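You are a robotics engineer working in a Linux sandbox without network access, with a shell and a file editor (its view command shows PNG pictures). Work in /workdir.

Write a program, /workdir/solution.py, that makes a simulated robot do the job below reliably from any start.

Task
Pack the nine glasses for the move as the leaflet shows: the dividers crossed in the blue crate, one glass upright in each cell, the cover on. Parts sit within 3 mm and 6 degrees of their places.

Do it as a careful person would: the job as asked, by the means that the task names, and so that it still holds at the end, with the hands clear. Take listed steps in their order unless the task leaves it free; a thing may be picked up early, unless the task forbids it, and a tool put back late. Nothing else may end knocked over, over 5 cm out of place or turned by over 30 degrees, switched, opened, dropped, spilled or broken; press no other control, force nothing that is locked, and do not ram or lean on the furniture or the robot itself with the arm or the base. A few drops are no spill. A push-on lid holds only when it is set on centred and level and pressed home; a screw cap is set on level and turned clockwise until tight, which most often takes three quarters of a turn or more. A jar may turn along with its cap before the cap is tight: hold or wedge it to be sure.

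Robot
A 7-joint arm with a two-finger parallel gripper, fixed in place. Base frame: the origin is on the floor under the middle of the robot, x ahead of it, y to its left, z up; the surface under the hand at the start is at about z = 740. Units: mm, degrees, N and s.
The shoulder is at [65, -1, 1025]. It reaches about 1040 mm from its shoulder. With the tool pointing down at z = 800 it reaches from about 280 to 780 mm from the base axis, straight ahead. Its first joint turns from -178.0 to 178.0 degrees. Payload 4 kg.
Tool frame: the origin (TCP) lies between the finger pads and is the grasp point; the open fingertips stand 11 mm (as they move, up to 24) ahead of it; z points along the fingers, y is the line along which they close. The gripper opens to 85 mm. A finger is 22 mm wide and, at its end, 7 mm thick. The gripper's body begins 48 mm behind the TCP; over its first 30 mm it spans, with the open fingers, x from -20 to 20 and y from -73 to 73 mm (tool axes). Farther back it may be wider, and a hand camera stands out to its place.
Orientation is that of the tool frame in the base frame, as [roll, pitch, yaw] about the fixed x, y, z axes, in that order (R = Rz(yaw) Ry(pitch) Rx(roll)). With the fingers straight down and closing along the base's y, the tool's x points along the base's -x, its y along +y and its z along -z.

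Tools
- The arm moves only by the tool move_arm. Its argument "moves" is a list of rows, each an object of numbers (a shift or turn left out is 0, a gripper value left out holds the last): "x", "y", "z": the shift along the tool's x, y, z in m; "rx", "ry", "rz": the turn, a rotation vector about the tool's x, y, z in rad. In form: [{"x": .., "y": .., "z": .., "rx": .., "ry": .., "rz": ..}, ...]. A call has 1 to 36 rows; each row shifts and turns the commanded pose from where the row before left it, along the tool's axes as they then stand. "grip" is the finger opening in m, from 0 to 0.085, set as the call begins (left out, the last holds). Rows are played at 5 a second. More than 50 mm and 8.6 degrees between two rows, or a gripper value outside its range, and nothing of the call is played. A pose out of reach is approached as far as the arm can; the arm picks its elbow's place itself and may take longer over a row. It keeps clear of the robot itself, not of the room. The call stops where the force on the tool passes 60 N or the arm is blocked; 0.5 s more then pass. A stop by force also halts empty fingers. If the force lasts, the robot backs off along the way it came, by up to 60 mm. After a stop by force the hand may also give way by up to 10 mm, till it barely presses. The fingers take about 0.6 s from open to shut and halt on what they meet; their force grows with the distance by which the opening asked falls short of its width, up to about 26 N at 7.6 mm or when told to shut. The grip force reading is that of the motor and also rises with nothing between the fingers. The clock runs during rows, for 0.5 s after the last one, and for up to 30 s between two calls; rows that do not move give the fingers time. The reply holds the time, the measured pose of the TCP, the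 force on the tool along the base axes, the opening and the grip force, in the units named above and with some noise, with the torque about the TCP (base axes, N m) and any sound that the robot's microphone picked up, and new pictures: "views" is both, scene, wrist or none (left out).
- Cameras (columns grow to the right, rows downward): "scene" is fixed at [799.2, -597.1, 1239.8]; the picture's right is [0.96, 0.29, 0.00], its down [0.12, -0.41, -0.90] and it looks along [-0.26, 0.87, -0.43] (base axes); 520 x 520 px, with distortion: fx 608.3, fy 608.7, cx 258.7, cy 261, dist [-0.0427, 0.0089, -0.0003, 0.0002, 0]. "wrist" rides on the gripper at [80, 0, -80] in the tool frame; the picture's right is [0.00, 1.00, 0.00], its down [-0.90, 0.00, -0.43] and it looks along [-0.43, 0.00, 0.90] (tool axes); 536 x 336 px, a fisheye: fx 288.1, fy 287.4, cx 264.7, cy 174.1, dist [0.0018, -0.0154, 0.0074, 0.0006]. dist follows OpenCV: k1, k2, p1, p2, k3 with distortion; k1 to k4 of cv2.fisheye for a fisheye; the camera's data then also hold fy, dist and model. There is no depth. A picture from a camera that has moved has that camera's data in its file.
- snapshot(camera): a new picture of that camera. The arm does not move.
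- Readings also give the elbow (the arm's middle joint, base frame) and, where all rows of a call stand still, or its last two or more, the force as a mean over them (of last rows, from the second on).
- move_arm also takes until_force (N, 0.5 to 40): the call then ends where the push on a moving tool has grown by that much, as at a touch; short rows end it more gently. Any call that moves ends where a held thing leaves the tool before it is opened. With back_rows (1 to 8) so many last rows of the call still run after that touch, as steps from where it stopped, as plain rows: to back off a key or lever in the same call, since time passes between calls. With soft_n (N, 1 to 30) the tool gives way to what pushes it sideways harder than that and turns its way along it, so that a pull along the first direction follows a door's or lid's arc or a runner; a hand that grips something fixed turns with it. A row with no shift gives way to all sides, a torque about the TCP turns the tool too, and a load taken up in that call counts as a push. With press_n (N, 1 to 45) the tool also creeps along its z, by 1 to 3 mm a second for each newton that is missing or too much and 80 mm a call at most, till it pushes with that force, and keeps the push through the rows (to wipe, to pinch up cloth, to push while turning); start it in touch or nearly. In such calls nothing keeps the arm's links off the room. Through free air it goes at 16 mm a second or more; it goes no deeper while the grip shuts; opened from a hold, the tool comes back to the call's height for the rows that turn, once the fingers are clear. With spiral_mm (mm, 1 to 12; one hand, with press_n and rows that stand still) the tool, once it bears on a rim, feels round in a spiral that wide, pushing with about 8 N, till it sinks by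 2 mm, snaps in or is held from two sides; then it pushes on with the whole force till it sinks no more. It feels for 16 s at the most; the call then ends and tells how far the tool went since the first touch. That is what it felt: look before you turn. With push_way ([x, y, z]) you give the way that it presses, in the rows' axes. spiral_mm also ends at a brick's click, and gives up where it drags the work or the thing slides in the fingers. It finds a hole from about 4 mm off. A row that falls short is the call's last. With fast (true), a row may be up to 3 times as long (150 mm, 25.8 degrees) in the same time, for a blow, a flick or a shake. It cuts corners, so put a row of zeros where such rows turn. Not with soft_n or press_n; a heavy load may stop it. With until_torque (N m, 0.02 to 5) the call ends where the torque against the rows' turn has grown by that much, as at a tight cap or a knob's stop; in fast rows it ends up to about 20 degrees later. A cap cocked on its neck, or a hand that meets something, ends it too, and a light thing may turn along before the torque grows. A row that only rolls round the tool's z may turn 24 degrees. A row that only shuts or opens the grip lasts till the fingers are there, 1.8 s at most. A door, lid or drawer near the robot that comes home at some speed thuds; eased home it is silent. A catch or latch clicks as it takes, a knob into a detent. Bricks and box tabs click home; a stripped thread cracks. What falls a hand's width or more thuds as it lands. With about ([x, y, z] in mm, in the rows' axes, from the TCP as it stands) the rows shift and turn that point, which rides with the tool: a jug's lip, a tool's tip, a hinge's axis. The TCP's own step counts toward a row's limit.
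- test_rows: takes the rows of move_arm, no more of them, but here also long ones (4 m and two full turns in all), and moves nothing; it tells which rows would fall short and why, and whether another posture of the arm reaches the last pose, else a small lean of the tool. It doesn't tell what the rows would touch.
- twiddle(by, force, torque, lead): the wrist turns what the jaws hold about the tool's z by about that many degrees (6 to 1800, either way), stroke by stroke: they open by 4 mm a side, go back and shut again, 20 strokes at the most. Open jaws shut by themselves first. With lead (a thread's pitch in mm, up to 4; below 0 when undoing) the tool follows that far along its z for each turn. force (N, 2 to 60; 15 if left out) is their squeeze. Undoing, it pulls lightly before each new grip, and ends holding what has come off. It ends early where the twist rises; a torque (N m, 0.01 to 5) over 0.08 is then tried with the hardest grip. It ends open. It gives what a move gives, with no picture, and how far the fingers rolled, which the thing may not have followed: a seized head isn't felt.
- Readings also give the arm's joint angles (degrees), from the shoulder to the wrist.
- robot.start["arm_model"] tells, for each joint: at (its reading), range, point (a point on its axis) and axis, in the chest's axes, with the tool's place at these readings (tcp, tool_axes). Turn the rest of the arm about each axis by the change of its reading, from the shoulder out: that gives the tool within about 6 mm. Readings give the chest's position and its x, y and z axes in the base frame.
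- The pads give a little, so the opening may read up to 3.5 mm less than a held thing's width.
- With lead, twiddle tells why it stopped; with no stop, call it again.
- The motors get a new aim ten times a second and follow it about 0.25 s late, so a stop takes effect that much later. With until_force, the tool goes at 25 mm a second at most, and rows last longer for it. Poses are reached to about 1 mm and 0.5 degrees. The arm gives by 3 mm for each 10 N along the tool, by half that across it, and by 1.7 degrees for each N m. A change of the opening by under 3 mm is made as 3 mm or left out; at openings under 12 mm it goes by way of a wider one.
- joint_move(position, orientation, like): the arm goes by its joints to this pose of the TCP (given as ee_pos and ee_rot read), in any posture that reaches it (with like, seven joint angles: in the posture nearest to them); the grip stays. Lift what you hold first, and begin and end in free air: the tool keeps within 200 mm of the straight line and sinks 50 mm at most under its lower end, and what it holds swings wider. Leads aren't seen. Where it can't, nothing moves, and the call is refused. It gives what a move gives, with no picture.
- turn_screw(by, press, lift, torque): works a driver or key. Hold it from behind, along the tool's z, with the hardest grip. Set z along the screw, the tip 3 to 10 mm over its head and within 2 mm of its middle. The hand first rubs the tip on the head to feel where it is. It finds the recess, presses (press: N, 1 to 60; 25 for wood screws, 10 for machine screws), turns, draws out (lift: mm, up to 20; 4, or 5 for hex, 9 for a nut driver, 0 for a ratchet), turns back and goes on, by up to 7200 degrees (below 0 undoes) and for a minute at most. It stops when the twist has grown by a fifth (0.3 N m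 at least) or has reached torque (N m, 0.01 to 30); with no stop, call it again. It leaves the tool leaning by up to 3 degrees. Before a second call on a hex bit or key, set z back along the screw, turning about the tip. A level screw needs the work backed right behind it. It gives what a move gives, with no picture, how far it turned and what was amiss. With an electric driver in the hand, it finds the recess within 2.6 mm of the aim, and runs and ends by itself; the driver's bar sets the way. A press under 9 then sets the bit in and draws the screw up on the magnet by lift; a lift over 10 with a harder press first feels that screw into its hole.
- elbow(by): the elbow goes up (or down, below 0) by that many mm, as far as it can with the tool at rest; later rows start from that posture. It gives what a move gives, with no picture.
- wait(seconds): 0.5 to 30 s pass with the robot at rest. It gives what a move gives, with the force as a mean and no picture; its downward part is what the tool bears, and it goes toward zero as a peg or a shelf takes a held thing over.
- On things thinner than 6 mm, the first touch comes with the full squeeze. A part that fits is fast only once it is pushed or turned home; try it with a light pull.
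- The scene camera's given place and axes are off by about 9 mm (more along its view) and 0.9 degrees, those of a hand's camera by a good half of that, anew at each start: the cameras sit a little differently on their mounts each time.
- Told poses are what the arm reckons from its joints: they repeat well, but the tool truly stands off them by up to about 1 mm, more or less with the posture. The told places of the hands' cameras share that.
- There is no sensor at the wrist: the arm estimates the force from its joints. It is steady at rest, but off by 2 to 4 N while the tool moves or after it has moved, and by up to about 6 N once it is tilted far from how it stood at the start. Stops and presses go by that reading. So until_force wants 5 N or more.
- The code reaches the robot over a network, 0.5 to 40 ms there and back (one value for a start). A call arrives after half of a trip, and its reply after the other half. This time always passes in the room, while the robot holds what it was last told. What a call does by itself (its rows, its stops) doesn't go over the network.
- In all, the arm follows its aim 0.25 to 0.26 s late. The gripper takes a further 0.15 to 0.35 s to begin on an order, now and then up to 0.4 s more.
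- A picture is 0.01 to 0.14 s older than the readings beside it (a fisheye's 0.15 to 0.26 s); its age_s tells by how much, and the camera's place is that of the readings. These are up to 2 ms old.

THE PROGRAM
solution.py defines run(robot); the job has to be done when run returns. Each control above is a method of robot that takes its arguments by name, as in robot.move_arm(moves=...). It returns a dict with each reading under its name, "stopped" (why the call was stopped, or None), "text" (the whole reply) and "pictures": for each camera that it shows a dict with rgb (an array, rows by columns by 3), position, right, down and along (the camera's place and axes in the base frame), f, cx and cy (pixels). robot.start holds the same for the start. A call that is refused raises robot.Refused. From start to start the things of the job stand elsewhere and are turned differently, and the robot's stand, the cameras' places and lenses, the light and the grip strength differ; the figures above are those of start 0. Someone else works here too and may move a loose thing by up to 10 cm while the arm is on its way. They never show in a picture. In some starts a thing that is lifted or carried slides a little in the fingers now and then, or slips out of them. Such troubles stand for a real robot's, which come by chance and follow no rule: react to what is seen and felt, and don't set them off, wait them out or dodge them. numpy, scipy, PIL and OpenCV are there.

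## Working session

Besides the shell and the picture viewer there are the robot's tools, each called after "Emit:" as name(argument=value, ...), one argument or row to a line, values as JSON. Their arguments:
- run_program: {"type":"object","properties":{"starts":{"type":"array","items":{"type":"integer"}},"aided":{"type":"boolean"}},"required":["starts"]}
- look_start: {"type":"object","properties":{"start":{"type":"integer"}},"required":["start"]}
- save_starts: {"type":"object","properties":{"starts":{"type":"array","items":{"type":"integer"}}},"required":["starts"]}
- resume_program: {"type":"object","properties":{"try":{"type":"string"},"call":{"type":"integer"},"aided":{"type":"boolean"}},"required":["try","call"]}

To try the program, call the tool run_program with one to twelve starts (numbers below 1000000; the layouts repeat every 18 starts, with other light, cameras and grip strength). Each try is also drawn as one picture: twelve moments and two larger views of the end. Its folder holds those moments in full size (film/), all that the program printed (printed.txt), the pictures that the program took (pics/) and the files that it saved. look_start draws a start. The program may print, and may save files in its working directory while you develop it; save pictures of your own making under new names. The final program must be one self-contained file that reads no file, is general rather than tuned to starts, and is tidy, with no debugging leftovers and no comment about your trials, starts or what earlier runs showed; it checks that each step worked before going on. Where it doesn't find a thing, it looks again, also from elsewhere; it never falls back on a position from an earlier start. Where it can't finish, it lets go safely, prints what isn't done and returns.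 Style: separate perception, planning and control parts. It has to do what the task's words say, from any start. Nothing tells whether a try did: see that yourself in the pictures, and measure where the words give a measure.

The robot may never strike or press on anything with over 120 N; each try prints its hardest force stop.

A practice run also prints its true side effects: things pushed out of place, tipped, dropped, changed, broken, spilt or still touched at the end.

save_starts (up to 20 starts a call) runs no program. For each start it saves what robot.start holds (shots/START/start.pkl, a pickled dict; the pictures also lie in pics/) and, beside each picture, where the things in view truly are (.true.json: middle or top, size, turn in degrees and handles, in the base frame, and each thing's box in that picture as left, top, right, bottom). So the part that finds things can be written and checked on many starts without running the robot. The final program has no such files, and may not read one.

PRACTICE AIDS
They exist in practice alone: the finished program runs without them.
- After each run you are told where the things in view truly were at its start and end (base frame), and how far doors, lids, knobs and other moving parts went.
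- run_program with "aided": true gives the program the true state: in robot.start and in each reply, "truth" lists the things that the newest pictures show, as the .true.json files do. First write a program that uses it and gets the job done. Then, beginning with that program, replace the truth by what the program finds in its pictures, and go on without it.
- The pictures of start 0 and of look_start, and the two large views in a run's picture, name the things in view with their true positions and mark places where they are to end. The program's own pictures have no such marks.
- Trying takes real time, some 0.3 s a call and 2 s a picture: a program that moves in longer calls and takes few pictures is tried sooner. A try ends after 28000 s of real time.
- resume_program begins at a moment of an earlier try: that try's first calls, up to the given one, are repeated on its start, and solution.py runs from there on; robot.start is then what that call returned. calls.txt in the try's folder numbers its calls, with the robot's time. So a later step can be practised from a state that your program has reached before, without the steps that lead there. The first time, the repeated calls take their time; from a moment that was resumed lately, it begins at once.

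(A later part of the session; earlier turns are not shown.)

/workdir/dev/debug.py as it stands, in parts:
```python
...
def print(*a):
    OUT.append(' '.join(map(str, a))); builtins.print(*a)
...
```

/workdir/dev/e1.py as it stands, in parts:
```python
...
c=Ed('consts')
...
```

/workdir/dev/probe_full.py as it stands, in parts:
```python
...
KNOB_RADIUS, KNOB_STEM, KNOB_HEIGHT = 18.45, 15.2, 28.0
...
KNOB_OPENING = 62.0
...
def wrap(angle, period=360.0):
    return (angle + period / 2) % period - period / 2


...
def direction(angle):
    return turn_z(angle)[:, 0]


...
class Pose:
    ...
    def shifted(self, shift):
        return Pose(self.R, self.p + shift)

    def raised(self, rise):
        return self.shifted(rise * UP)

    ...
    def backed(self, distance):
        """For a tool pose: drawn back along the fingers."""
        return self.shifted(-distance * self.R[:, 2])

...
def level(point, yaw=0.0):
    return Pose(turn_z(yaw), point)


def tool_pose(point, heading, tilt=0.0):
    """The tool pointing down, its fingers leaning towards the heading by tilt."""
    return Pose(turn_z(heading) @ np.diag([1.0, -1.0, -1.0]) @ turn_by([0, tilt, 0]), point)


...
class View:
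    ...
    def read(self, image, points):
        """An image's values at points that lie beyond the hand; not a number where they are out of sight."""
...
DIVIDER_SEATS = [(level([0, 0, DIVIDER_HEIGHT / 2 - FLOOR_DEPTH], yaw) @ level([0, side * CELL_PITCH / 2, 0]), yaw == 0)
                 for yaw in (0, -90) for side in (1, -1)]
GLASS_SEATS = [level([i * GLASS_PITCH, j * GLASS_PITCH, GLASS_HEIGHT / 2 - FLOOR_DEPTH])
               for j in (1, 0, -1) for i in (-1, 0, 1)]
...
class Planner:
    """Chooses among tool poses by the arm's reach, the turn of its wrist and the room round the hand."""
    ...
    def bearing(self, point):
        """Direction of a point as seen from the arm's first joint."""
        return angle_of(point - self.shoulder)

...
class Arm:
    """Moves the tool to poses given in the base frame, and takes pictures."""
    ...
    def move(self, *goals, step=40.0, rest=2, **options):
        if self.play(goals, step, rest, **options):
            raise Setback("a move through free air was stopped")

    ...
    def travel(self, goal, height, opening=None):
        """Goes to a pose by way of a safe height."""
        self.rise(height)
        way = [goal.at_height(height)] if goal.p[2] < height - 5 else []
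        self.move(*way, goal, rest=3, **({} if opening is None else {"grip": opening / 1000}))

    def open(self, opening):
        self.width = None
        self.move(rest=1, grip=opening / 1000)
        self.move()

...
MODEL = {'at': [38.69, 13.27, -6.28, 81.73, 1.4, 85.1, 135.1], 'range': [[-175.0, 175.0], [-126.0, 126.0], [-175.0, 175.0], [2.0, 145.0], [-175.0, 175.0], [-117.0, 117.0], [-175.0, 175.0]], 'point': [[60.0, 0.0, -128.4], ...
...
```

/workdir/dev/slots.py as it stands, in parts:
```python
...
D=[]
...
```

Emit:
resume_program(
  try="043_start102",
  call=482,
  aided=true,
)

```text
start 102: the program ran to its end; ended at 805 s after 11 calls; force stops 0; side effects: glass cover is still touched; picture: runs/046_start102/film.png
truly, at the start (base frame, mm): card divider middle [646.0, 69.0, 777.0], turned 45.0 degrees; card divider middle [667.0, 47.0, 777.0], turned 45.0 degrees; card divider middle [689.0, 25.0, 777.0], turned 45.0 degrees; card divider middle [711.0, 3.0, 777.0], turned 45.0 degrees; juice glass middle [226.0, 325.0, 791.0], turned -45.0 degrees; juice glass middle [298.0, 357.0, 791.0], turned 134.0 degrees; juice glass middle [345.0, 444.0, 791.0], turned -45.0 degrees; juice glass middle [286.0, 266.0, 791.0], turned -45.0 degrees; juice glass middle [366.0, 311.0, 791.0], turned 91.0 degrees; juice glass middle [404.0, 385.0, 791.0], turned -45.0 degrees; juice glass middle [496.0, 15.0, 791.0], turned -140.0 degrees; juice glass middle [352.0, 161.0, 791.0], turned -137.0 degrees; juice glass middle [157.0, 462.0, 764.0], turned -168.0 degrees; crate cover middle [873.0, -108.0, 794.0], turned 48.0 degrees; glass crate middle [544.0, 170.0, 779.0], turned -45.0 degrees; black work board middle [569.0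, 145.0, 754.0], turned -45.0 degrees
truly, at the end (base frame, mm): card divider middle [565.0, 191.0, 782.0], turned -45.0 degrees; card divider middle [523.0, 149.0, 782.0], turned -45.0 degrees; card divider middle [566.0, 149.0, 782.0], turned 45.0 degrees; card divider middle [523.0, 190.0, 782.0], turned 45.0 degrees; juice glass middle [502.0, 127.0, 796.0], turned -105.0 degrees; juice glass middle [586.0, 129.0, 796.0], turned 82.0 degrees; juice glass middle [460.0, 171.0, 796.0], turned -105.0 degrees; juice glass middle [544.0, 171.0, 796.0], turned -97.0 degrees; juice glass middle [629.0, 170.0, 796.0], turned 46.0 degrees; juice glass middle [503.0, 213.0, 796.0], turned -90.0 degrees; juice glass middle [543.0, 254.0, 796.0], turned -140.0 degrees; juice glass middle [586.0, 212.0, 796.0], turned -166.0 degrees; juice glass middle [544.0, 86.0, 796.0], turned -173.0 degrees; crate cover middle [494.0, -84.0, 988.0], turned 135.0 degrees; glass crate middle [544.0, 170.0, 779.0], turned -45.0 degrees; black work board middle [569.0, 145.0, 754.0], turned -45.0 degrees
cover 1.0 yaw 0.0 tilt 0
glasses 9 [1.0, 0.1, 1.1, 1.4, 1.0, 0.9, 1.0, 1.1, 0.1] tilt 0
dividers 4 [0.2, 0.2, 1.1, 0.9] [(0.0, 0), (0.0, 0), (0.0, 180), (0.0, 180)]
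```

Emit:
resume_program(
  try="043_start103",
  call=400,
  aided=true,
)

```text
start 103: the program ran to its end; ended at 632 s after 11 calls; force stops 0; side effects: glass cover is still touched; picture: runs/047_start103/film.png
truly, at the start (base frame, mm): card divider middle [610.0, 245.0, 777.0], turned 45.0 degrees; card divider middle [632.0, 224.0, 777.0], turned 45.0 degrees; card divider middle [654.0, 202.0, 777.0], turned 45.0 degrees; card divider middle [676.0, 180.0, 777.0], turned 45.0 degrees; juice glass middle [155.0, 546.0, 791.0], turned -89.0 degrees; juice glass middle [251.0, 390.0, 791.0], turned -118.0 degrees; juice glass middle [290.0, 674.0, 791.0], turned -50.0 degrees; juice glass middle [216.0, 474.0, 791.0], turned -116.0 degrees; juice glass middle [310.0, 502.0, 791.0], turned -45.0 degrees; juice glass middle [369.0, 562.0, 791.0], turned -45.0 degrees; juice glass middle [431.0, 216.0, 791.0], turned -101.0 degrees; juice glass middle [369.0, 443.0, 791.0], turned -45.0 degrees; juice glass middle [428.0, 502.0, 791.0], turned -45.0 degrees; crate cover middle [778.0, 31.0, 794.0], turned -62.0 degrees; glass crate middle [509.0, 347.0, 779.0], turned -45.0 degrees; black work board middle [534.0, 322.0, 754.0], turned -45.0 degrees
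truly, at the end (base frame, mm): card divider middle [530.0, 368.0, 782.0], turned -45.0 degrees; card divider middle [488.0, 326.0, 782.0], turned -45.0 degrees; card divider middle [530.0, 325.0, 782.0], turned 45.0 degrees; card divider middle [488.0, 368.0, 782.0], turned 45.0 degrees; juice glass middle [509.0, 263.0, 796.0], turned -171.0 degrees; juice glass middle [552.0, 305.0, 796.0], turned 175.0 degrees; juice glass middle [467.0, 304.0, 796.0], turned -118.0 degrees; juice glass middle [425.0, 346.0, 796.0], turned 168.0 degrees; juice glass middle [467.0, 389.0, 796.0], turned -105.0 degrees; juice glass middle [510.0, 346.0, 796.0], turned -105.0 degrees; juice glass middle [509.0, 430.0, 796.0], turned -132.0 degrees; juice glass middle [551.0, 388.0, 796.0], turned -98.0 degrees; juice glass middle [594.0, 346.0, 796.0], turned -97.0 degrees; crate cover middle [543.0, 89.0, 987.0], turned -45.0 degrees; black work board middle [534.0, 322.0, 754.0], turned -45.0 degrees; glass crate middle [509.0, 347.0, 779.0], turned -45.0 degrees
cover 1.0 yaw 0.0 tilt 0
glasses 9 [0.9, 0.9, 1.5, 0.1, 1.4, 1.1, 1.0, 1.1, 0.1] tilt 0
dividers 4 [0.2, 0.2, 1.1, 0.2] [(0.0, 180), (0.0, 180), (0.0, 0), (0.0, 0)]
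```

Emit:
resume_program(
  try="043_start104",
  call=393,
  aided=true,
)

```text
start 104: the program crashed; ended at 634 s after 11 calls; force stops 0; side effects: glass cover is still touched; picture: runs/048_start104/film.png
truly, at the start (base frame, mm): card divider middle [716.0, 139.0, 777.0], turned 45.0 degrees; card divider middle [738.0, 118.0, 777.0], turned 45.0 degrees; card divider middle [760.0, 96.0, 777.0], turned 45.0 degrees; card divider middle [782.0, 74.0, 777.0], turned 45.0 degrees; juice glass middle [458.0, 375.0, 791.0], turned 153.0 degrees; juice glass middle [329.0, 490.0, 791.0], turned -39.0 degrees; juice glass middle [416.0, 515.0, 791.0], turned -45.0 degrees; juice glass middle [356.0, 337.0, 791.0], turned -45.0 degrees; juice glass middle [378.0, 425.0, 791.0], turned 180.0 degrees; juice glass middle [475.0, 455.0, 791.0], turned -45.0 degrees; juice glass middle [561.0, 77.0, 791.0], turned -37.0 degrees; juice glass middle [488.0, 150.0, 791.0], turned -128.0 degrees; juice glass middle [193.0, 478.0, 764.0], turned -136.0 degrees; crate cover middle [861.0, -65.0, 794.0], turned -168.0 degrees; glass crate middle [615.0, 241.0, 779.0], turned -45.0 degrees; black work board middle [640.0, 216.0, 754.0], turned -45.0 degrees
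truly, at the end (base frame, mm): 
cover 1.0 yaw 0.0 tilt 0
Traceback (most recent call last):
  File "solution.py", line 1808, in run
    print('glasses', len(G), errs(G, GLASS_SEATS, 796), 'tilt', max(t['tilt'] for t in G.values()))
                             ~~~~^^^^^^^^^^^^^^^^^^^^^
  File "solution.py", line 1806, in errs
    def errs(things, seats, z): return [round(float(min(np.linalg.norm(np.array(p) - [*crate(s.p)[:2], z]) for p in things)), 1) for s in seats]
                                                    ~~~^^^^^^^^^^^^^^^^^^^^^^^^^^^^^^^^^^^^^^^^^^^^^^^^^^^^^^^^^^^^^^^^^^^^
ValueError: min() iterable argument is empty
```

Emit:
resume_program(
  try="043_start105",
  call=354,
  aided=true,
)

```text
start 105: the program ran to its end; ended at 575 s after 11 calls; force stops 0; side effects: glass cover is still touched; picture: runs/049_start105/film.png
truly, at the start (base frame, mm): card divider middle [575.0, 139.0, 777.0], turned 45.0 degrees; card divider middle [597.0, 117.0, 777.0], turned 45.0 degrees; card divider middle [619.0, 95.0, 777.0], turned 45.0 degrees; card divider middle [641.0, 74.0, 777.0], turned 45.0 degrees; juice glass middle [134.0, 397.0, 791.0], turned -15.0 degrees; juice glass middle [215.0, 455.0, 791.0], turned -45.0 degrees; juice glass middle [274.0, 515.0, 791.0], turned -45.0 degrees; juice glass middle [197.0, 299.0, 791.0], turned 93.0 degrees; juice glass middle [274.0, 396.0, 791.0], turned -45.0 degrees; juice glass middle [334.0, 455.0, 791.0], turned -45.0 degrees; juice glass middle [421.0, 66.0, 791.0], turned -39.0 degrees; juice glass middle [301.0, 315.0, 791.0], turned 53.0 degrees; juice glass middle [393.0, 396.0, 791.0], turned -45.0 degrees; crate cover middle [759.0, -10.0, 794.0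], turned 128.0 degrees; glass crate middle [474.0, 240.0, 779.0], turned -45.0 degrees; black work board middle [499.0, 216.0, 754.0], turned -45.0 degrees
truly, at the end (base frame, mm): card divider middle [495.0, 262.0, 782.0], turned -45.0 degrees; card divider middle [453.0, 220.0, 782.0], turned -45.0 degrees; card divider middle [495.0, 220.0, 782.0], turned 45.0 degrees; card divider middle [454.0, 262.0, 782.0], turned 45.0 degrees; juice glass middle [474.0, 157.0, 796.0], turned -98.0 degrees; juice glass middle [389.0, 240.0, 796.0], turned -120.0 degrees; juice glass middle [432.0, 198.0, 796.0], turned -113.0 degrees; juice glass middle [515.0, 199.0, 796.0], turned 25.0 degrees; juice glass middle [432.0, 283.0, 796.0], turned -105.0 degrees; juice glass middle [473.0, 241.0, 796.0], turned -105.0 degrees; juice glass middle [516.0, 282.0, 796.0], turned -46.0 degrees; juice glass middle [558.0, 241.0, 796.0], turned 1.0 degrees; juice glass middle [474.0, 324.0, 796.0], turned -98.0 degrees; crate cover middle [477.0, -19.0, 989.0], turned 136.0 degrees; glass crate middle [474.0, 241.0, 779.0], turned -45.0 degrees; black work board middle [499.0, 216.0, 754.0], turned -45.0 degrees
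cover 1.0 yaw 0.0 tilt 0
glasses 9 [0.9, 0.9, 0.1, 0.1, 1.0, 0.9, 1.5, 1.1, 0.1] tilt 0
dividers 4 [0.2, 0.2, 0.2, 0.9] [(0.0, 0), (0.0, 0), (0.0, 180), (0.0, 180)]
```

Emit:
resume_program(
  try="043_start106",
  call=416,
  aided=true,
)

```text
start 106: the program ran to its end; ended at 677 s after 11 calls; force stops 0; side effects: glass cover is still touched; picture: runs/050_start106/film.png
truly, at the start (base frame, mm): card divider middle [575.0, 139.0, 777.0], turned 45.0 degrees; card divider middle [597.0, 117.0, 777.0], turned 45.0 degrees; card divider middle [619.0, 96.0, 777.0], turned 45.0 degrees; card divider middle [641.0, 74.0, 777.0], turned 45.0 degrees; juice glass middle [132.0, 443.0, 791.0], turned -126.0 degrees; juice glass middle [229.0, 479.0, 791.0], turned -59.0 degrees; juice glass middle [210.0, 631.0, 764.0], turned -134.0 degrees; juice glass middle [212.0, 359.0, 791.0], turned -157.0 degrees; juice glass middle [274.0, 396.0, 791.0], turned -45.0 degrees; juice glass middle [334.0, 455.0, 791.0], turned -45.0 degrees; juice glass middle [241.0, 243.0, 791.0], turned -111.0 degrees; juice glass middle [414.0, 63.0, 791.0], turned 111.0 degrees; juice glass middle [393.0, 396.0, 791.0], turned -45.0 degrees; crate cover middle [798.0, -32.0, 794.0], turned -79.0 degrees; glass crate middle [474.0, 241.0, 779.0], turned -45.0 degrees; black work board middle [498.0, 216.0, 754.0], turned -45.0 degrees
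truly, at the end (base frame, mm): card divider middle [495.0, 261.0, 782.0], turned -45.0 degrees; card divider middle [453.0, 219.0, 782.0], turned -45.0 degrees; card divider middle [495.0, 219.0, 782.0], turned 45.0 degrees; card divider middle [453.0, 262.0, 782.0], turned 45.0 degrees; juice glass middle [432.0, 198.0, 796.0], turned 151.0 degrees; juice glass middle [390.0, 240.0, 796.0], turned -127.0 degrees; juice glass middle [474.0, 157.0, 796.0], turned -42.0 degrees; juice glass middle [516.0, 198.0, 796.0], turned 135.0 degrees; juice glass middle [432.0, 282.0, 796.0], turned -105.0 degrees; juice glass middle [475.0, 240.0, 796.0], turned -105.0 degrees; juice glass middle [558.0, 239.0, 796.0], turned -164.0 degrees; juice glass middle [516.0, 281.0, 796.0], turned 105.0 degrees; juice glass middle [474.0, 323.0, 796.0], turned -97.0 degrees; crate cover middle [472.0, -19.0, 988.0], turned -46.0 degrees; glass crate middle [474.0, 240.0, 779.0], turned -45.0 degrees; black work board middle [498.0, 216.0, 754.0], turned -45.0 degrees
cover 1.0 yaw 0.0 tilt 0
glasses 9 [0.9, 0.9, 1.0, 0.1, 1.0, 0.1, 0.1, 0.1, 0.9] tilt 0
dividers 4 [0.2, 0.2, 0.2, 1.1] [(0.0, 0), (0.0, 0), (0.0, 180), (0.0, 180)]
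```

Emit:
resume_program(
  try="043_start107",
  call=355,
  aided=true,
)

```text
start 107: the program ran to its end; ended at 580 s after 11 calls; force stops 0; side effects: glass cover is still touched; picture: runs/051_start107/film.png
truly, at the start (base frame, mm): card divider middle [504.0, 210.0, 777.0], turned 45.0 degrees; card divider middle [526.0, 188.0, 777.0], turned 45.0 degrees; card divider middle [548.0, 166.0, 777.0], turned 45.0 degrees; card divider middle [570.0, 144.0, 777.0], turned 45.0 degrees; juice glass middle [85.0, 467.0, 791.0], turned -45.0 degrees; juice glass middle [119.0, 566.0, 791.0], turned -53.0 degrees; juice glass middle [161.0, 627.0, 791.0], turned -113.0 degrees; juice glass middle [119.0, 390.0, 791.0], turned -22.0 degrees; juice glass middle [204.0, 467.0, 791.0], turned -45.0 degrees; juice glass middle [263.0, 526.0, 791.0], turned -45.0 degrees; juice glass middle [204.0, 348.0, 791.0], turned -45.0 degrees; juice glass middle [263.0, 407.0, 791.0], turned -45.0 degrees; juice glass middle [313.0, 180.0, 791.0], turned -82.0 degrees; crate cover middle [680.0, -33.0, 794.0], turned -171.0 degrees; black work board middle [428.0, 286.0, 754.0], turned -45.0 degrees; glass crate middle [403.0, 311.0, 779.0], turned -45.0 degrees
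truly, at the end (base frame, mm): card divider middle [424.0, 332.0, 782.0], turned -45.0 degrees; card divider middle [382.0, 290.0, 782.0], turned -45.0 degrees; card divider middle [425.0, 290.0, 782.0], turned 45.0 degrees; card divider middle [382.0, 332.0, 782.0], turned 45.0 degrees; juice glass middle [320.0, 310.0, 796.0], turned -46.0 degrees; juice glass middle [403.0, 227.0, 796.0], turned 165.0 degrees; juice glass middle [446.0, 270.0, 796.0], turned -104.0 degrees; juice glass middle [362.0, 354.0, 796.0], turned -31.0 degrees; juice glass middle [402.0, 310.0, 796.0], turned -112.0 degrees; juice glass middle [488.0, 311.0, 796.0], turned -112.0 degrees; juice glass middle [445.0, 352.0, 796.0], turned -105.0 degrees; juice glass middle [403.0, 396.0, 796.0], turned -30.0 degrees; crate cover middle [458.0, 58.0, 989.0], turned -135.0 degrees; black work board middle [428.0, 286.0, 754.0], turned -45.0 degrees; glass crate middle [403.0, 311.0, 779.0], turned -45.0 degrees
cover 1.4 yaw 0.0 tilt 0
glasses 8 [1.1, 0.9, 1.1, 1.4, 1.4, 1.4, 1.3, 57.9, 0.1] tilt 0
dividers 4 [0.2, 0.2, 1.1, 0.2] [(0.0, 0), (0.0, 0), (0.0, 180), (0.0, 180)]
```

Emit:
resume_program(
  try="043_start108",
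  call=372,
  aided=true,
)

```text
start 108: the program ran to its end; ended at 602 s after 11 calls; force stops 0; side effects: glass cover is still touched; picture: runs/052_start108/film.png
truly, at the start (base frame, mm): card divider middle [610.0, 175.0, 777.0], turned 45.0 degrees; card divider middle [632.0, 153.0, 777.0], turned 45.0 degrees; card divider middle [654.0, 131.0, 777.0], turned 45.0 degrees; card divider middle [676.0, 109.0, 777.0], turned 45.0 degrees; juice glass middle [135.0, 449.0, 791.0], turned 47.0 degrees; juice glass middle [238.0, 515.0, 791.0], turned -9.0 degrees; juice glass middle [310.0, 550.0, 791.0], turned -45.0 degrees; juice glass middle [224.0, 387.0, 791.0], turned -91.0 degrees; juice glass middle [298.0, 427.0, 791.0], turned 50.0 degrees; juice glass middle [369.0, 491.0, 791.0], turned -45.0 degrees; juice glass middle [288.0, 262.0, 791.0], turned 9.0 degrees; juice glass middle [369.0, 372.0, 791.0], turned -45.0 degrees; juice glass middle [403.0, 185.0, 791.0], turned 45.0 degrees; crate cover middle [793.0, 27.0, 794.0], turned -24.0 degrees; glass crate middle [509.0, 276.0, 779.0], turned -45.0 degrees; black work board middle [534.0, 251.0, 754.0], turned -45.0 degrees
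truly, at the end (base frame, mm): card divider middle [530.0, 297.0, 782.0], turned -45.0 degrees; card divider middle [488.0, 255.0, 782.0], turned -45.0 degrees; card divider middle [530.0, 254.0, 782.0], turned 45.0 degrees; card divider middle [488.0, 297.0, 782.0], turned -135.0 degrees; juice glass middle [508.0, 193.0, 796.0], turned -36.0 degrees; juice glass middle [466.0, 235.0, 796.0], turned -76.0 degrees; juice glass middle [425.0, 275.0, 796.0], turned -112.0 degrees; juice glass middle [550.0, 233.0, 796.0], turned -160.0 degrees; juice glass middle [509.0, 276.0, 796.0], turned -10.0 degrees; juice glass middle [468.0, 318.0, 796.0], turned -105.0 degrees; juice glass middle [593.0, 276.0, 796.0], turned -44.0 degrees; juice glass middle [552.0, 319.0, 796.0], turned -97.0 degrees; juice glass middle [509.0, 360.0, 796.0], turned 16.0 degrees; crate cover middle [515.0, 16.0, 987.0], turned 46.0 degrees; glass crate middle [509.0, 276.0, 779.0], turned -45.0 degrees; black work board middle [534.0, 251.0, 754.0], turned -45.0 degrees
cover 1.0 yaw 0.0 tilt 0
glasses 9 [0.1, 1.5, 0.1, 0.9, 0.0, 1.4, 1.0, 1.4, 1.3] tilt 0
dividers 4 [0.2, 0.2, 1.1, 0.2] [(0.0, 0), (0.0, 0), (0.0, 180), (0.0, 180)]
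```

Emit:
resume_program(
  try="043_start109",
  call=413,
  aided=true,
)

```text
start 109: the program crashed; ended at 684 s after 8 calls; force stops 0; side effects: none; picture: runs/053_start109/film.png
truly, at the start (base frame, mm): card divider middle [716.0, 139.0, 777.0], turned 45.0 degrees; card divider middle [738.0, 118.0, 777.0], turned 45.0 degrees; card divider middle [760.0, 96.0, 777.0], turned 45.0 degrees; card divider middle [782.0, 74.0, 777.0], turned 45.0 degrees; juice glass middle [363.0, 541.0, 791.0], turned -128.0 degrees; juice glass middle [321.0, 478.0, 791.0], turned -119.0 degrees; juice glass middle [419.0, 599.0, 791.0], turned 59.0 degrees; juice glass middle [356.0, 337.0, 791.0], turned -45.0 degrees; juice glass middle [419.0, 379.0, 791.0], turned 140.0 degrees; juice glass middle [475.0, 455.0, 791.0], turned -45.0 degrees; juice glass middle [172.0, 464.0, 764.0], turned -131.0 degrees; juice glass middle [400.0, 276.0, 791.0], turned -9.0 degrees; juice glass middle [534.0, 396.0, 791.0], turned -45.0 degrees; crate cover middle [870.0, -63.0, 794.0], turned 161.0 degrees
truly, at the end (base frame, mm): crate cover middle [615.0, 241.0, 828.0], turned -135.0 degrees; glass crate middle [615.0, 241.0, 779.0], turned -45.0 degrees; black work board middle [640.0, 216.0, 754.0], turned -45.0 degrees; leaflet middle [858.0, 457.0, 873.0], turned -44.0 degrees
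Traceback (most recent call last):
  File "solution.py", line 1801, in run
    arm.move(grasp.raised(80), step=10.0); arm.move(grasp.raised(160).shifted(-260 * direction(P.bearing(c) + 60)))
    ~~~~~~~~^^^^^^^^^^^^^^^^^^^^^^^^^^^^^
  File "solution.py", line 1165, in move
    raise Setback("a move through free air was stopped")
<run_path>.Setback: a move through free air was stopped
```

```bash
cd /workdir; cp dev/final_043.py solution.py; cmp dev/final_043.py solution.py && echo restored
```

```text
restored
```

```bash
cd /workdir; cmp dev/final_043.py solution.py && echo same; ls; ls runs | tail -30; cat dev/probe.py; tail -40 runs/043_start104/calls.txt
```

```text
same
dev
pics
runs
shots
solution.py
start0
v
041_start83
041_start86
041_start92
041_start99
042_start72
042_start73
042_start76
042_start77
042_start78
042_start79
043_start100
043_start101
043_start102
043_start103
043_start104
043_start105
043_start106
043_start107
043_start108
043_start109
044_start100
045_start101
046_start102
047_start103
048_start104
049_start105
050_start106
051_start107
052_start108
053_start109


def run(robot):
    S = dict(robot.start); S.setdefault('arm_model', MODEL)
    rep = robot.wait(seconds=0.5); S.update({k: rep[k] for k in ('ee_pos', 'ee_rot', 'opening', 'joint angles', 'stopped', 'chest position')})
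    snap = robot.snapshot(camera='wrist'); S['pictures'] = snap['pictures']
    T = {t['name']: t for t in snap['truth'] + robot.snapshot(camera='scene')['truth']}
    P = Planner(S); arm = Arm(robot, P); c = np.array(T['glass crate']['centre']); cv = T['crate cover']
    crate = level([c[0], c[1], 804.5], T['glass crate']['yaw'])
    e = np.array(cv['centre']) - [c[0], c[1], 828]
    grasp = tool_pose([*cv['centre'][:2], 842 + KNOB_HEIGHT], P.bearing(c))
    arm.travel(grasp.backed(45), 950, KNOB_OPENING); arm.move(grasp, step=10.0); arm.open(0.0)
    arm.move(grasp.raised(80), step=10.0); arm.move(grasp.raised(160).shifted(-260 * direction(P.bearing(c) + 60)))
    seen = {}
    for cam in ('scene', 'wrist'):
        for t in robot.snapshot(camera=cam)['truth']: seen[(t['name'], *np.round(np.array(t['centre']) / 4))] = t
    G = {tuple(t['centre']): t for t in seen.values() if 'juice' in t['name']}; D = {tuple(t['centre']): t for t in seen.values() if 'divider' in t['name']}
    def errs(things, seats, z): return [round(float(min(np.linalg.norm(np.array(p) - [*crate(s.p)[:2], z]) for p in things)), 1) for s in seats]
    print('cover', round(float(np.linalg.norm(e)), 1), 'yaw', wrap(cv['yaw'] - crate.yaw, 90), 'tilt', cv['tilt'])
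    print('glasses', len(G), errs(G, GLASS_SEATS, 796), 'tilt', max(t['tilt'] for t in G.values()))
    if D: print('dividers', len(D), errs(D, [s for s, _ in DIVIDER_SEATS], 782), [(float(wrap(t['yaw'] - crate.yaw, 90)), t['tilt']) for t in D.values()])
354 554.0 s move_arm
355 555.0 s wait
356 556.1 s move_arm
357 557.0 s move_arm
358 558.6 s move_arm
359 558.6 s snapshot
360 562.6 s move_arm
361 562.6 s snapshot
362 570.1 s move_arm
363 570.2 s snapshot
364 576.4 s move_arm
365 576.4 s snapshot
366 577.6 s move_arm
367 578.7 s move_arm
368 579.8 s move_arm
369 580.9 s move_arm
370 583.6 s move_arm
371 585.4 s move_arm
372 586.3 s move_arm
373 587.8 s move_arm
374 591.1 s move_arm
375 591.1 s snapshot
376 592.3 s move_arm
377 593.4 s move_arm
378 594.6 s move_arm
379 595.7 s move_arm
380 595.7 s snapshot
381 596.9 s move_arm
382 598.0 s move_arm
383 599.1 s move_arm
384 600.2 s move_arm
385 603.9 s move_arm
386 604.9 s wait
387 606.4 s move_arm
388 607.3 s move_arm
389 609.0 s move_arm
390 612.3 s move_arm
391 612.3 s snapshot
392 619.1 s move_arm
393 619.1 s snapshot
```

```bash
cd /workdir; for s in 104 107 109; do echo == $s; grep snapshot runs/043_start$s/calls.txt | tail -9; ls runs/043_start$s/pics | tail -9; tail -8 runs/043_start$s/printed.txt; done; grep -n "def run" -A60 solution.py | tail -80
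```

```text
== 104
349 544.6 s snapshot
359 558.6 s snapshot
361 562.6 s snapshot
363 570.2 s snapshot
365 576.4 s snapshot
375 591.1 s snapshot
380 595.7 s snapshot
391 612.3 s snapshot
393 619.1 s snapshot
407_wrist.png
417_wrist.json
417_wrist.png
423_wrist.json
423_wrist.png
434_wrist.json
434_wrist.png
436_wrist.json
436_wrist.png
The crate is packed.
== 107
314 488.8 s snapshot
317 494.4 s snapshot
327 508.8 s snapshot
329 512.2 s snapshot
331 519.8 s snapshot
333 526.1 s snapshot
342 540.6 s snapshot
353 558.8 s snapshot
355 565.6 s snapshot
372_wrist.png
374_wrist.json
374_wrist.png
384_wrist.json
384_wrist.png
395_wrist.json
395_wrist.png
398_wrist.json
398_wrist.png
The crate is packed.
== 109
383 611.7 s snapshot
385 615.7 s snapshot
387 623.3 s snapshot
389 627.7 s snapshot
391 629.7 s snapshot
393 636.2 s snapshot
400 647.7 s snapshot
411 666.8 s snapshot
413 673.6 s snapshot
433_wrist.png
435_wrist.json
435_wrist.png
442_wrist.json
442_wrist.png
454_wrist.json
454_wrist.png
456_wrist.json
456_wrist.png
glass 9: the part slipped out of the fingers
The crate is packed.
1777:def run(robot):
1778-    """Packs the crate; where that cannot be finished, lets go and tells what is left."""
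1779-    job = Job(robot)
1780-    try:
1781-        job.work()
1782-        print("The crate is packed.")
1783-    except (GiveUp, robot.Refused):
1784-        with suppress(robot.Refused):
1785-            job.let_go()
1786-        print("Not done:", ", ".join(name for name, _ in job.steps))
```

```bash
cd /workdir; cat runs/053_start109/printed.txt | tail -20; cat runs/053_start109/calls.txt | tail; ls runs/053_start109
```

```text
Traceback (most recent call last):
  File "solution.py", line 1801, in run
    arm.move(grasp.raised(80), step=10.0); arm.move(grasp.raised(160).shifted(-260 * direction(P.bearing(c) + 60)))
    ~~~~~~~~^^^^^^^^^^^^^^^^^^^^^^^^^^^^^
  File "solution.py", line 1165, in move
    raise Setback("a move through free air was stopped")
<run_path>.Setback: a move through free air was stopped
412 673.6 s move_arm
413 673.6 s snapshot
414 674.7 s wait
415 674.7 s snapshot
416 674.7 s snapshot
417 678.5 s move_arm
418 680.6 s move_arm
419 681.9 s move_arm
420 682.8 s move_arm
421 684.3 s move_arm
calls.txt
film
film.png
pics
printed.txt
solution.py
```

```bash
cd /workdir; cat > dev/probe2.py <<'EOF'


def run(robot):
    S = dict(robot.start); S.setdefault('arm_model', MODEL)
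    rep = robot.wait(seconds=0.5); S.update({k: rep[k] for k in ('ee_pos', 'ee_rot', 'opening', 'joint angles', 'stopped', 'chest position')})
    snap = robot.snapshot(camera='wrist'); S['pictures'] = snap['pictures']
    T = {t['name']: t for t in snap['truth'] + robot.snapshot(camera='scene')['truth']}
    P = Planner(S); arm = Arm(robot, P); c = np.array(T['glass crate']['centre']); cv = T['crate cover']
    crate = level([c[0], c[1], 804.5], T['glass crate']['yaw'])
    e = np.array(cv['centre']) - [c[0], c[1], 828]
    print('cover', round(float(np.linalg.norm(e)), 1), 'yaw', wrap(cv['yaw'] - crate.yaw, 90), 'tilt', cv['tilt'])
    grasp = tool_pose([*cv['centre'][:2], 842 + KNOB_HEIGHT], P.bearing(c))
    arm.travel(grasp.backed(45), 950, KNOB_OPENING); arm.move(grasp, step=10.0); arm.open(0.0)
    seen = {}
    def look():
        for cam in ('scene', 'wrist'):
            for t in robot.snapshot(camera=cam)['truth']: seen[(t['name'], *np.round(np.array(t['centre']) / 4))] = t
    for pose in (grasp.raised(80), grasp.raised(200), grasp.raised(200).shifted(-260 * direction(P.bearing(c) + 60)), grasp.raised(200).shifted(-260 * direction(P.bearing(c) - 60))):
        for _ in range(2):
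            try:
                arm.move(pose, step=10.0); break
            except Setback as s:
                print('setback', s, robot.wait(seconds=0.5)['text'])
        look()
    G = {tuple(t['centre']): t for t in seen.values() if 'juice' in t['name']}; D = {tuple(t['centre']): t for t in seen.values() if 'divider' in t['name']}
    def errs(things, seats, z): return [round(float(min(np.linalg.norm(np.array(p) - [*crate(s.p)[:2], z]) for p in things)), 1) for s in seats]
    if G: print('glasses', len(G), errs(G, GLASS_SEATS, 796), 'tilt', max(t['tilt'] for t in G.values()))
    if D: print('dividers', len(D), errs(D, [s for s, _ in DIVIDER_SEATS], 782), [(float(wrap(t['yaw'] - crate.yaw, 90)), t['tilt']) for t in D.values()])
EOF
python - <<'EOF'
full=open('/workdir/dev/probe_full.py').read()
p=open('/workdir/dev/probe.py').read()
assert p.strip() in full
open('/workdir/dev/probe2_full.py','w').write(full.replace(p.strip(), open('/workdir/dev/probe2.py').read().strip()))
EOF
cp dev/probe2_full.py solution.py; python -m py_compile solution.py && echo ok
```

```text
ok
```

Emit:
resume_program(
  try="043_start109",
  call=413,
  aided=true,
)

```text
start 109: the program ran to its end; ended at 707 s after 20 calls; force stops 0; side effects: glass cover is still touched; picture: runs/054_start109/film.png
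truly, at the start (base frame, mm): card divider middle [716.0, 139.0, 777.0], turned 45.0 degrees; card divider middle [738.0, 118.0, 777.0], turned 45.0 degrees; card divider middle [760.0, 96.0, 777.0], turned 45.0 degrees; card divider middle [782.0, 74.0, 777.0], turned 45.0 degrees; juice glass middle [363.0, 541.0, 791.0], turned -128.0 degrees; juice glass middle [321.0, 478.0, 791.0], turned -119.0 degrees; juice glass middle [419.0, 599.0, 791.0], turned 59.0 degrees; juice glass middle [356.0, 337.0, 791.0], turned -45.0 degrees; juice glass middle [419.0, 379.0, 791.0], turned 140.0 degrees; juice glass middle [475.0, 455.0, 791.0], turned -45.0 degrees; juice glass middle [172.0, 464.0, 764.0], turned -131.0 degrees; juice glass middle [400.0, 276.0, 791.0], turned -9.0 degrees; juice glass middle [534.0, 396.0, 791.0], turned -45.0 degrees; crate cover middle [870.0, -63.0, 794.0], turned 161.0 degrees
truly, at the end (base frame, mm): card divider middle [637.0, 262.0, 782.0], turned -45.0 degrees; card divider middle [594.0, 219.0, 782.0], turned -45.0 degrees; card divider middle [636.0, 219.0, 782.0], turned 45.0 degrees; card divider middle [595.0, 262.0, 782.0], turned 45.0 degrees; juice glass middle [532.0, 241.0, 796.0], turned 172.0 degrees; juice glass middle [657.0, 199.0, 796.0], turned -179.0 degrees; juice glass middle [574.0, 199.0, 796.0], turned -2.0 degrees; juice glass middle [616.0, 240.0, 796.0], turned -95.0 degrees; juice glass middle [700.0, 242.0, 796.0], turned 100.0 degrees; juice glass middle [573.0, 282.0, 796.0], turned -90.0 degrees; juice glass middle [615.0, 157.0, 796.0], turned -75.0 degrees; juice glass middle [657.0, 283.0, 796.0], turned -77.0 degrees; juice glass middle [615.0, 324.0, 796.0], turned -83.0 degrees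; crate cover middle [408.0, 396.0, 1024.0], turned -134.0 degrees; glass crate middle [615.0, 241.0, 779.0], turned -45.0 degrees; black work board middle [640.0, 216.0, 754.0], turned -45.0 degrees
cover 1.0 yaw 0.0 tilt 0
glasses 9 [0.9, 0.1, 1.5, 0.9, 1.4, 0.1, 0.9, 0.9, 0.1] tilt 0
dividers 4 [1.1, 1.1, 1.1, 0.9] [(0.0, 0), (0.0, 0), (0.0, 180), (0.0, 180)]
```

Emit:
resume_program(
  try="043_start104",
  call=393,
  aided=true,
)

```text
start 104: the program ran to its end; ended at 652 s after 20 calls; force stops 0; side effects: glass cover is still touched; picture: runs/055_start104/film.png
truly, at the start (base frame, mm): card divider middle [716.0, 139.0, 777.0], turned 45.0 degrees; card divider middle [738.0, 118.0, 777.0], turned 45.0 degrees; card divider middle [760.0, 96.0, 777.0], turned 45.0 degrees; card divider middle [782.0, 74.0, 777.0], turned 45.0 degrees; juice glass middle [458.0, 375.0, 791.0], turned 153.0 degrees; juice glass middle [329.0, 490.0, 791.0], turned -39.0 degrees; juice glass middle [416.0, 515.0, 791.0], turned -45.0 degrees; juice glass middle [356.0, 337.0, 791.0], turned -45.0 degrees; juice glass middle [378.0, 425.0, 791.0], turned 180.0 degrees; juice glass middle [475.0, 455.0, 791.0], turned -45.0 degrees; juice glass middle [561.0, 77.0, 791.0], turned -37.0 degrees; juice glass middle [488.0, 150.0, 791.0], turned -128.0 degrees; juice glass middle [193.0, 478.0, 764.0], turned -136.0 degrees; crate cover middle [861.0, -65.0, 794.0], turned -168.0 degrees; glass crate middle [615.0, 241.0, 779.0], turned -45.0 degrees; black work board middle [640.0, 216.0, 754.0], turned -45.0 degrees
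truly, at the end (base frame, mm): card divider middle [636.0, 262.0, 782.0], turned -45.0 degrees; card divider middle [594.0, 219.0, 782.0], turned -45.0 degrees; card divider middle [636.0, 219.0, 782.0], turned 45.0 degrees; card divider middle [595.0, 261.0, 782.0], turned 45.0 degrees; juice glass middle [700.0, 239.0, 796.0], turned 108.0 degrees; juice glass middle [574.0, 199.0, 796.0], turned -100.0 degrees; juice glass middle [532.0, 240.0, 796.0], turned -98.0 degrees; juice glass middle [615.0, 240.0, 796.0], turned -90.0 degrees; juice glass middle [657.0, 198.0, 796.0], turned 127.0 degrees; juice glass middle [574.0, 283.0, 796.0], turned -90.0 degrees; juice glass middle [658.0, 283.0, 796.0], turned -45.0 degrees; juice glass middle [615.0, 325.0, 796.0], turned -151.0 degrees; juice glass middle [616.0, 157.0, 796.0], turned 81.0 degrees; crate cover middle [405.0, 395.0, 1026.0], turned 135.0 degrees; glass crate middle [615.0, 241.0, 779.0], turned -45.0 degrees; black work board middle [640.0, 216.0, 754.0], turned -45.0 degrees
cover 1.0 yaw 0.0 tilt 0
glasses 9 [0.1, 1.1, 2.3, 0.9, 1.0, 1.1, 1.3, 0.9, 1.0] tilt 0
dividers 4 [0.2, 1.1, 1.1, 1.2] [(0.0, 0), (0.0, 0), (0.0, 180), (0.0, 180)]
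```

Emit:
resume_program(
  try="043_start107",
  call=355,
  aided=true,
)

```text
start 107: the program ran to its end; ended at 598 s after 20 calls; force stops 0; side effects: glass cover is still touched; picture: runs/056_start107/film.png
truly, at the start (base frame, mm): card divider middle [504.0, 210.0, 777.0], turned 45.0 degrees; card divider middle [526.0, 188.0, 777.0], turned 45.0 degrees; card divider middle [548.0, 166.0, 777.0], turned 45.0 degrees; card divider middle [570.0, 144.0, 777.0], turned 45.0 degrees; juice glass middle [85.0, 467.0, 791.0], turned -45.0 degrees; juice glass middle [119.0, 566.0, 791.0], turned -53.0 degrees; juice glass middle [161.0, 627.0, 791.0], turned -113.0 degrees; juice glass middle [119.0, 390.0, 791.0], turned -22.0 degrees; juice glass middle [204.0, 467.0, 791.0], turned -45.0 degrees; juice glass middle [263.0, 526.0, 791.0], turned -45.0 degrees; juice glass middle [204.0, 348.0, 791.0], turned -45.0 degrees; juice glass middle [263.0, 407.0, 791.0], turned -45.0 degrees; juice glass middle [313.0, 180.0, 791.0], turned -82.0 degrees; crate cover middle [680.0, -33.0, 794.0], turned -171.0 degrees; black work board middle [428.0, 286.0, 754.0], turned -45.0 degrees; glass crate middle [403.0, 311.0, 779.0], turned -45.0 degrees
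truly, at the end (base frame, mm): card divider middle [424.0, 332.0, 782.0], turned -45.0 degrees; card divider middle [382.0, 290.0, 782.0], turned -45.0 degrees; card divider middle [425.0, 290.0, 782.0], turned 45.0 degrees; card divider middle [382.0, 332.0, 782.0], turned 45.0 degrees; juice glass middle [320.0, 310.0, 796.0], turned -46.0 degrees; juice glass middle [361.0, 269.0, 796.0], turned -135.0 degrees; juice glass middle [403.0, 227.0, 796.0], turned 165.0 degrees; juice glass middle [446.0, 270.0, 796.0], turned -104.0 degrees; juice glass middle [362.0, 354.0, 796.0], turned -31.0 degrees; juice glass middle [402.0, 310.0, 796.0], turned -112.0 degrees; juice glass middle [488.0, 311.0, 796.0], turned -112.0 degrees; juice glass middle [445.0, 352.0, 796.0], turned -105.0 degrees; juice glass middle [403.0, 396.0, 796.0], turned -30.0 degrees; crate cover middle [155.0, 391.0, 1029.0], turned -135.0 degrees; glass crate middle [403.0, 311.0, 779.0], turned -45.0 degrees; black work board middle [428.0, 286.0, 754.0], turned -45.0 degrees
cover 1.4 yaw 0.0 tilt 0
glasses 9 [1.1, 0.9, 1.1, 1.4, 1.4, 1.4, 1.3, 0.1, 0.1] tilt 0
dividers 4 [0.2, 0.2, 1.1, 0.2] [(0.0, 0), (0.0, 0), (0.0, 180), (0.0, 180)]
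```

```bash
cd /workdir; cp dev/final_043.py solution.py; cmp dev/final_043.py solution.py && cmp runs/043_start100/solution.py solution.py && echo restored; wc -l solution.py
```

```text
restored
1786 solution.py
```

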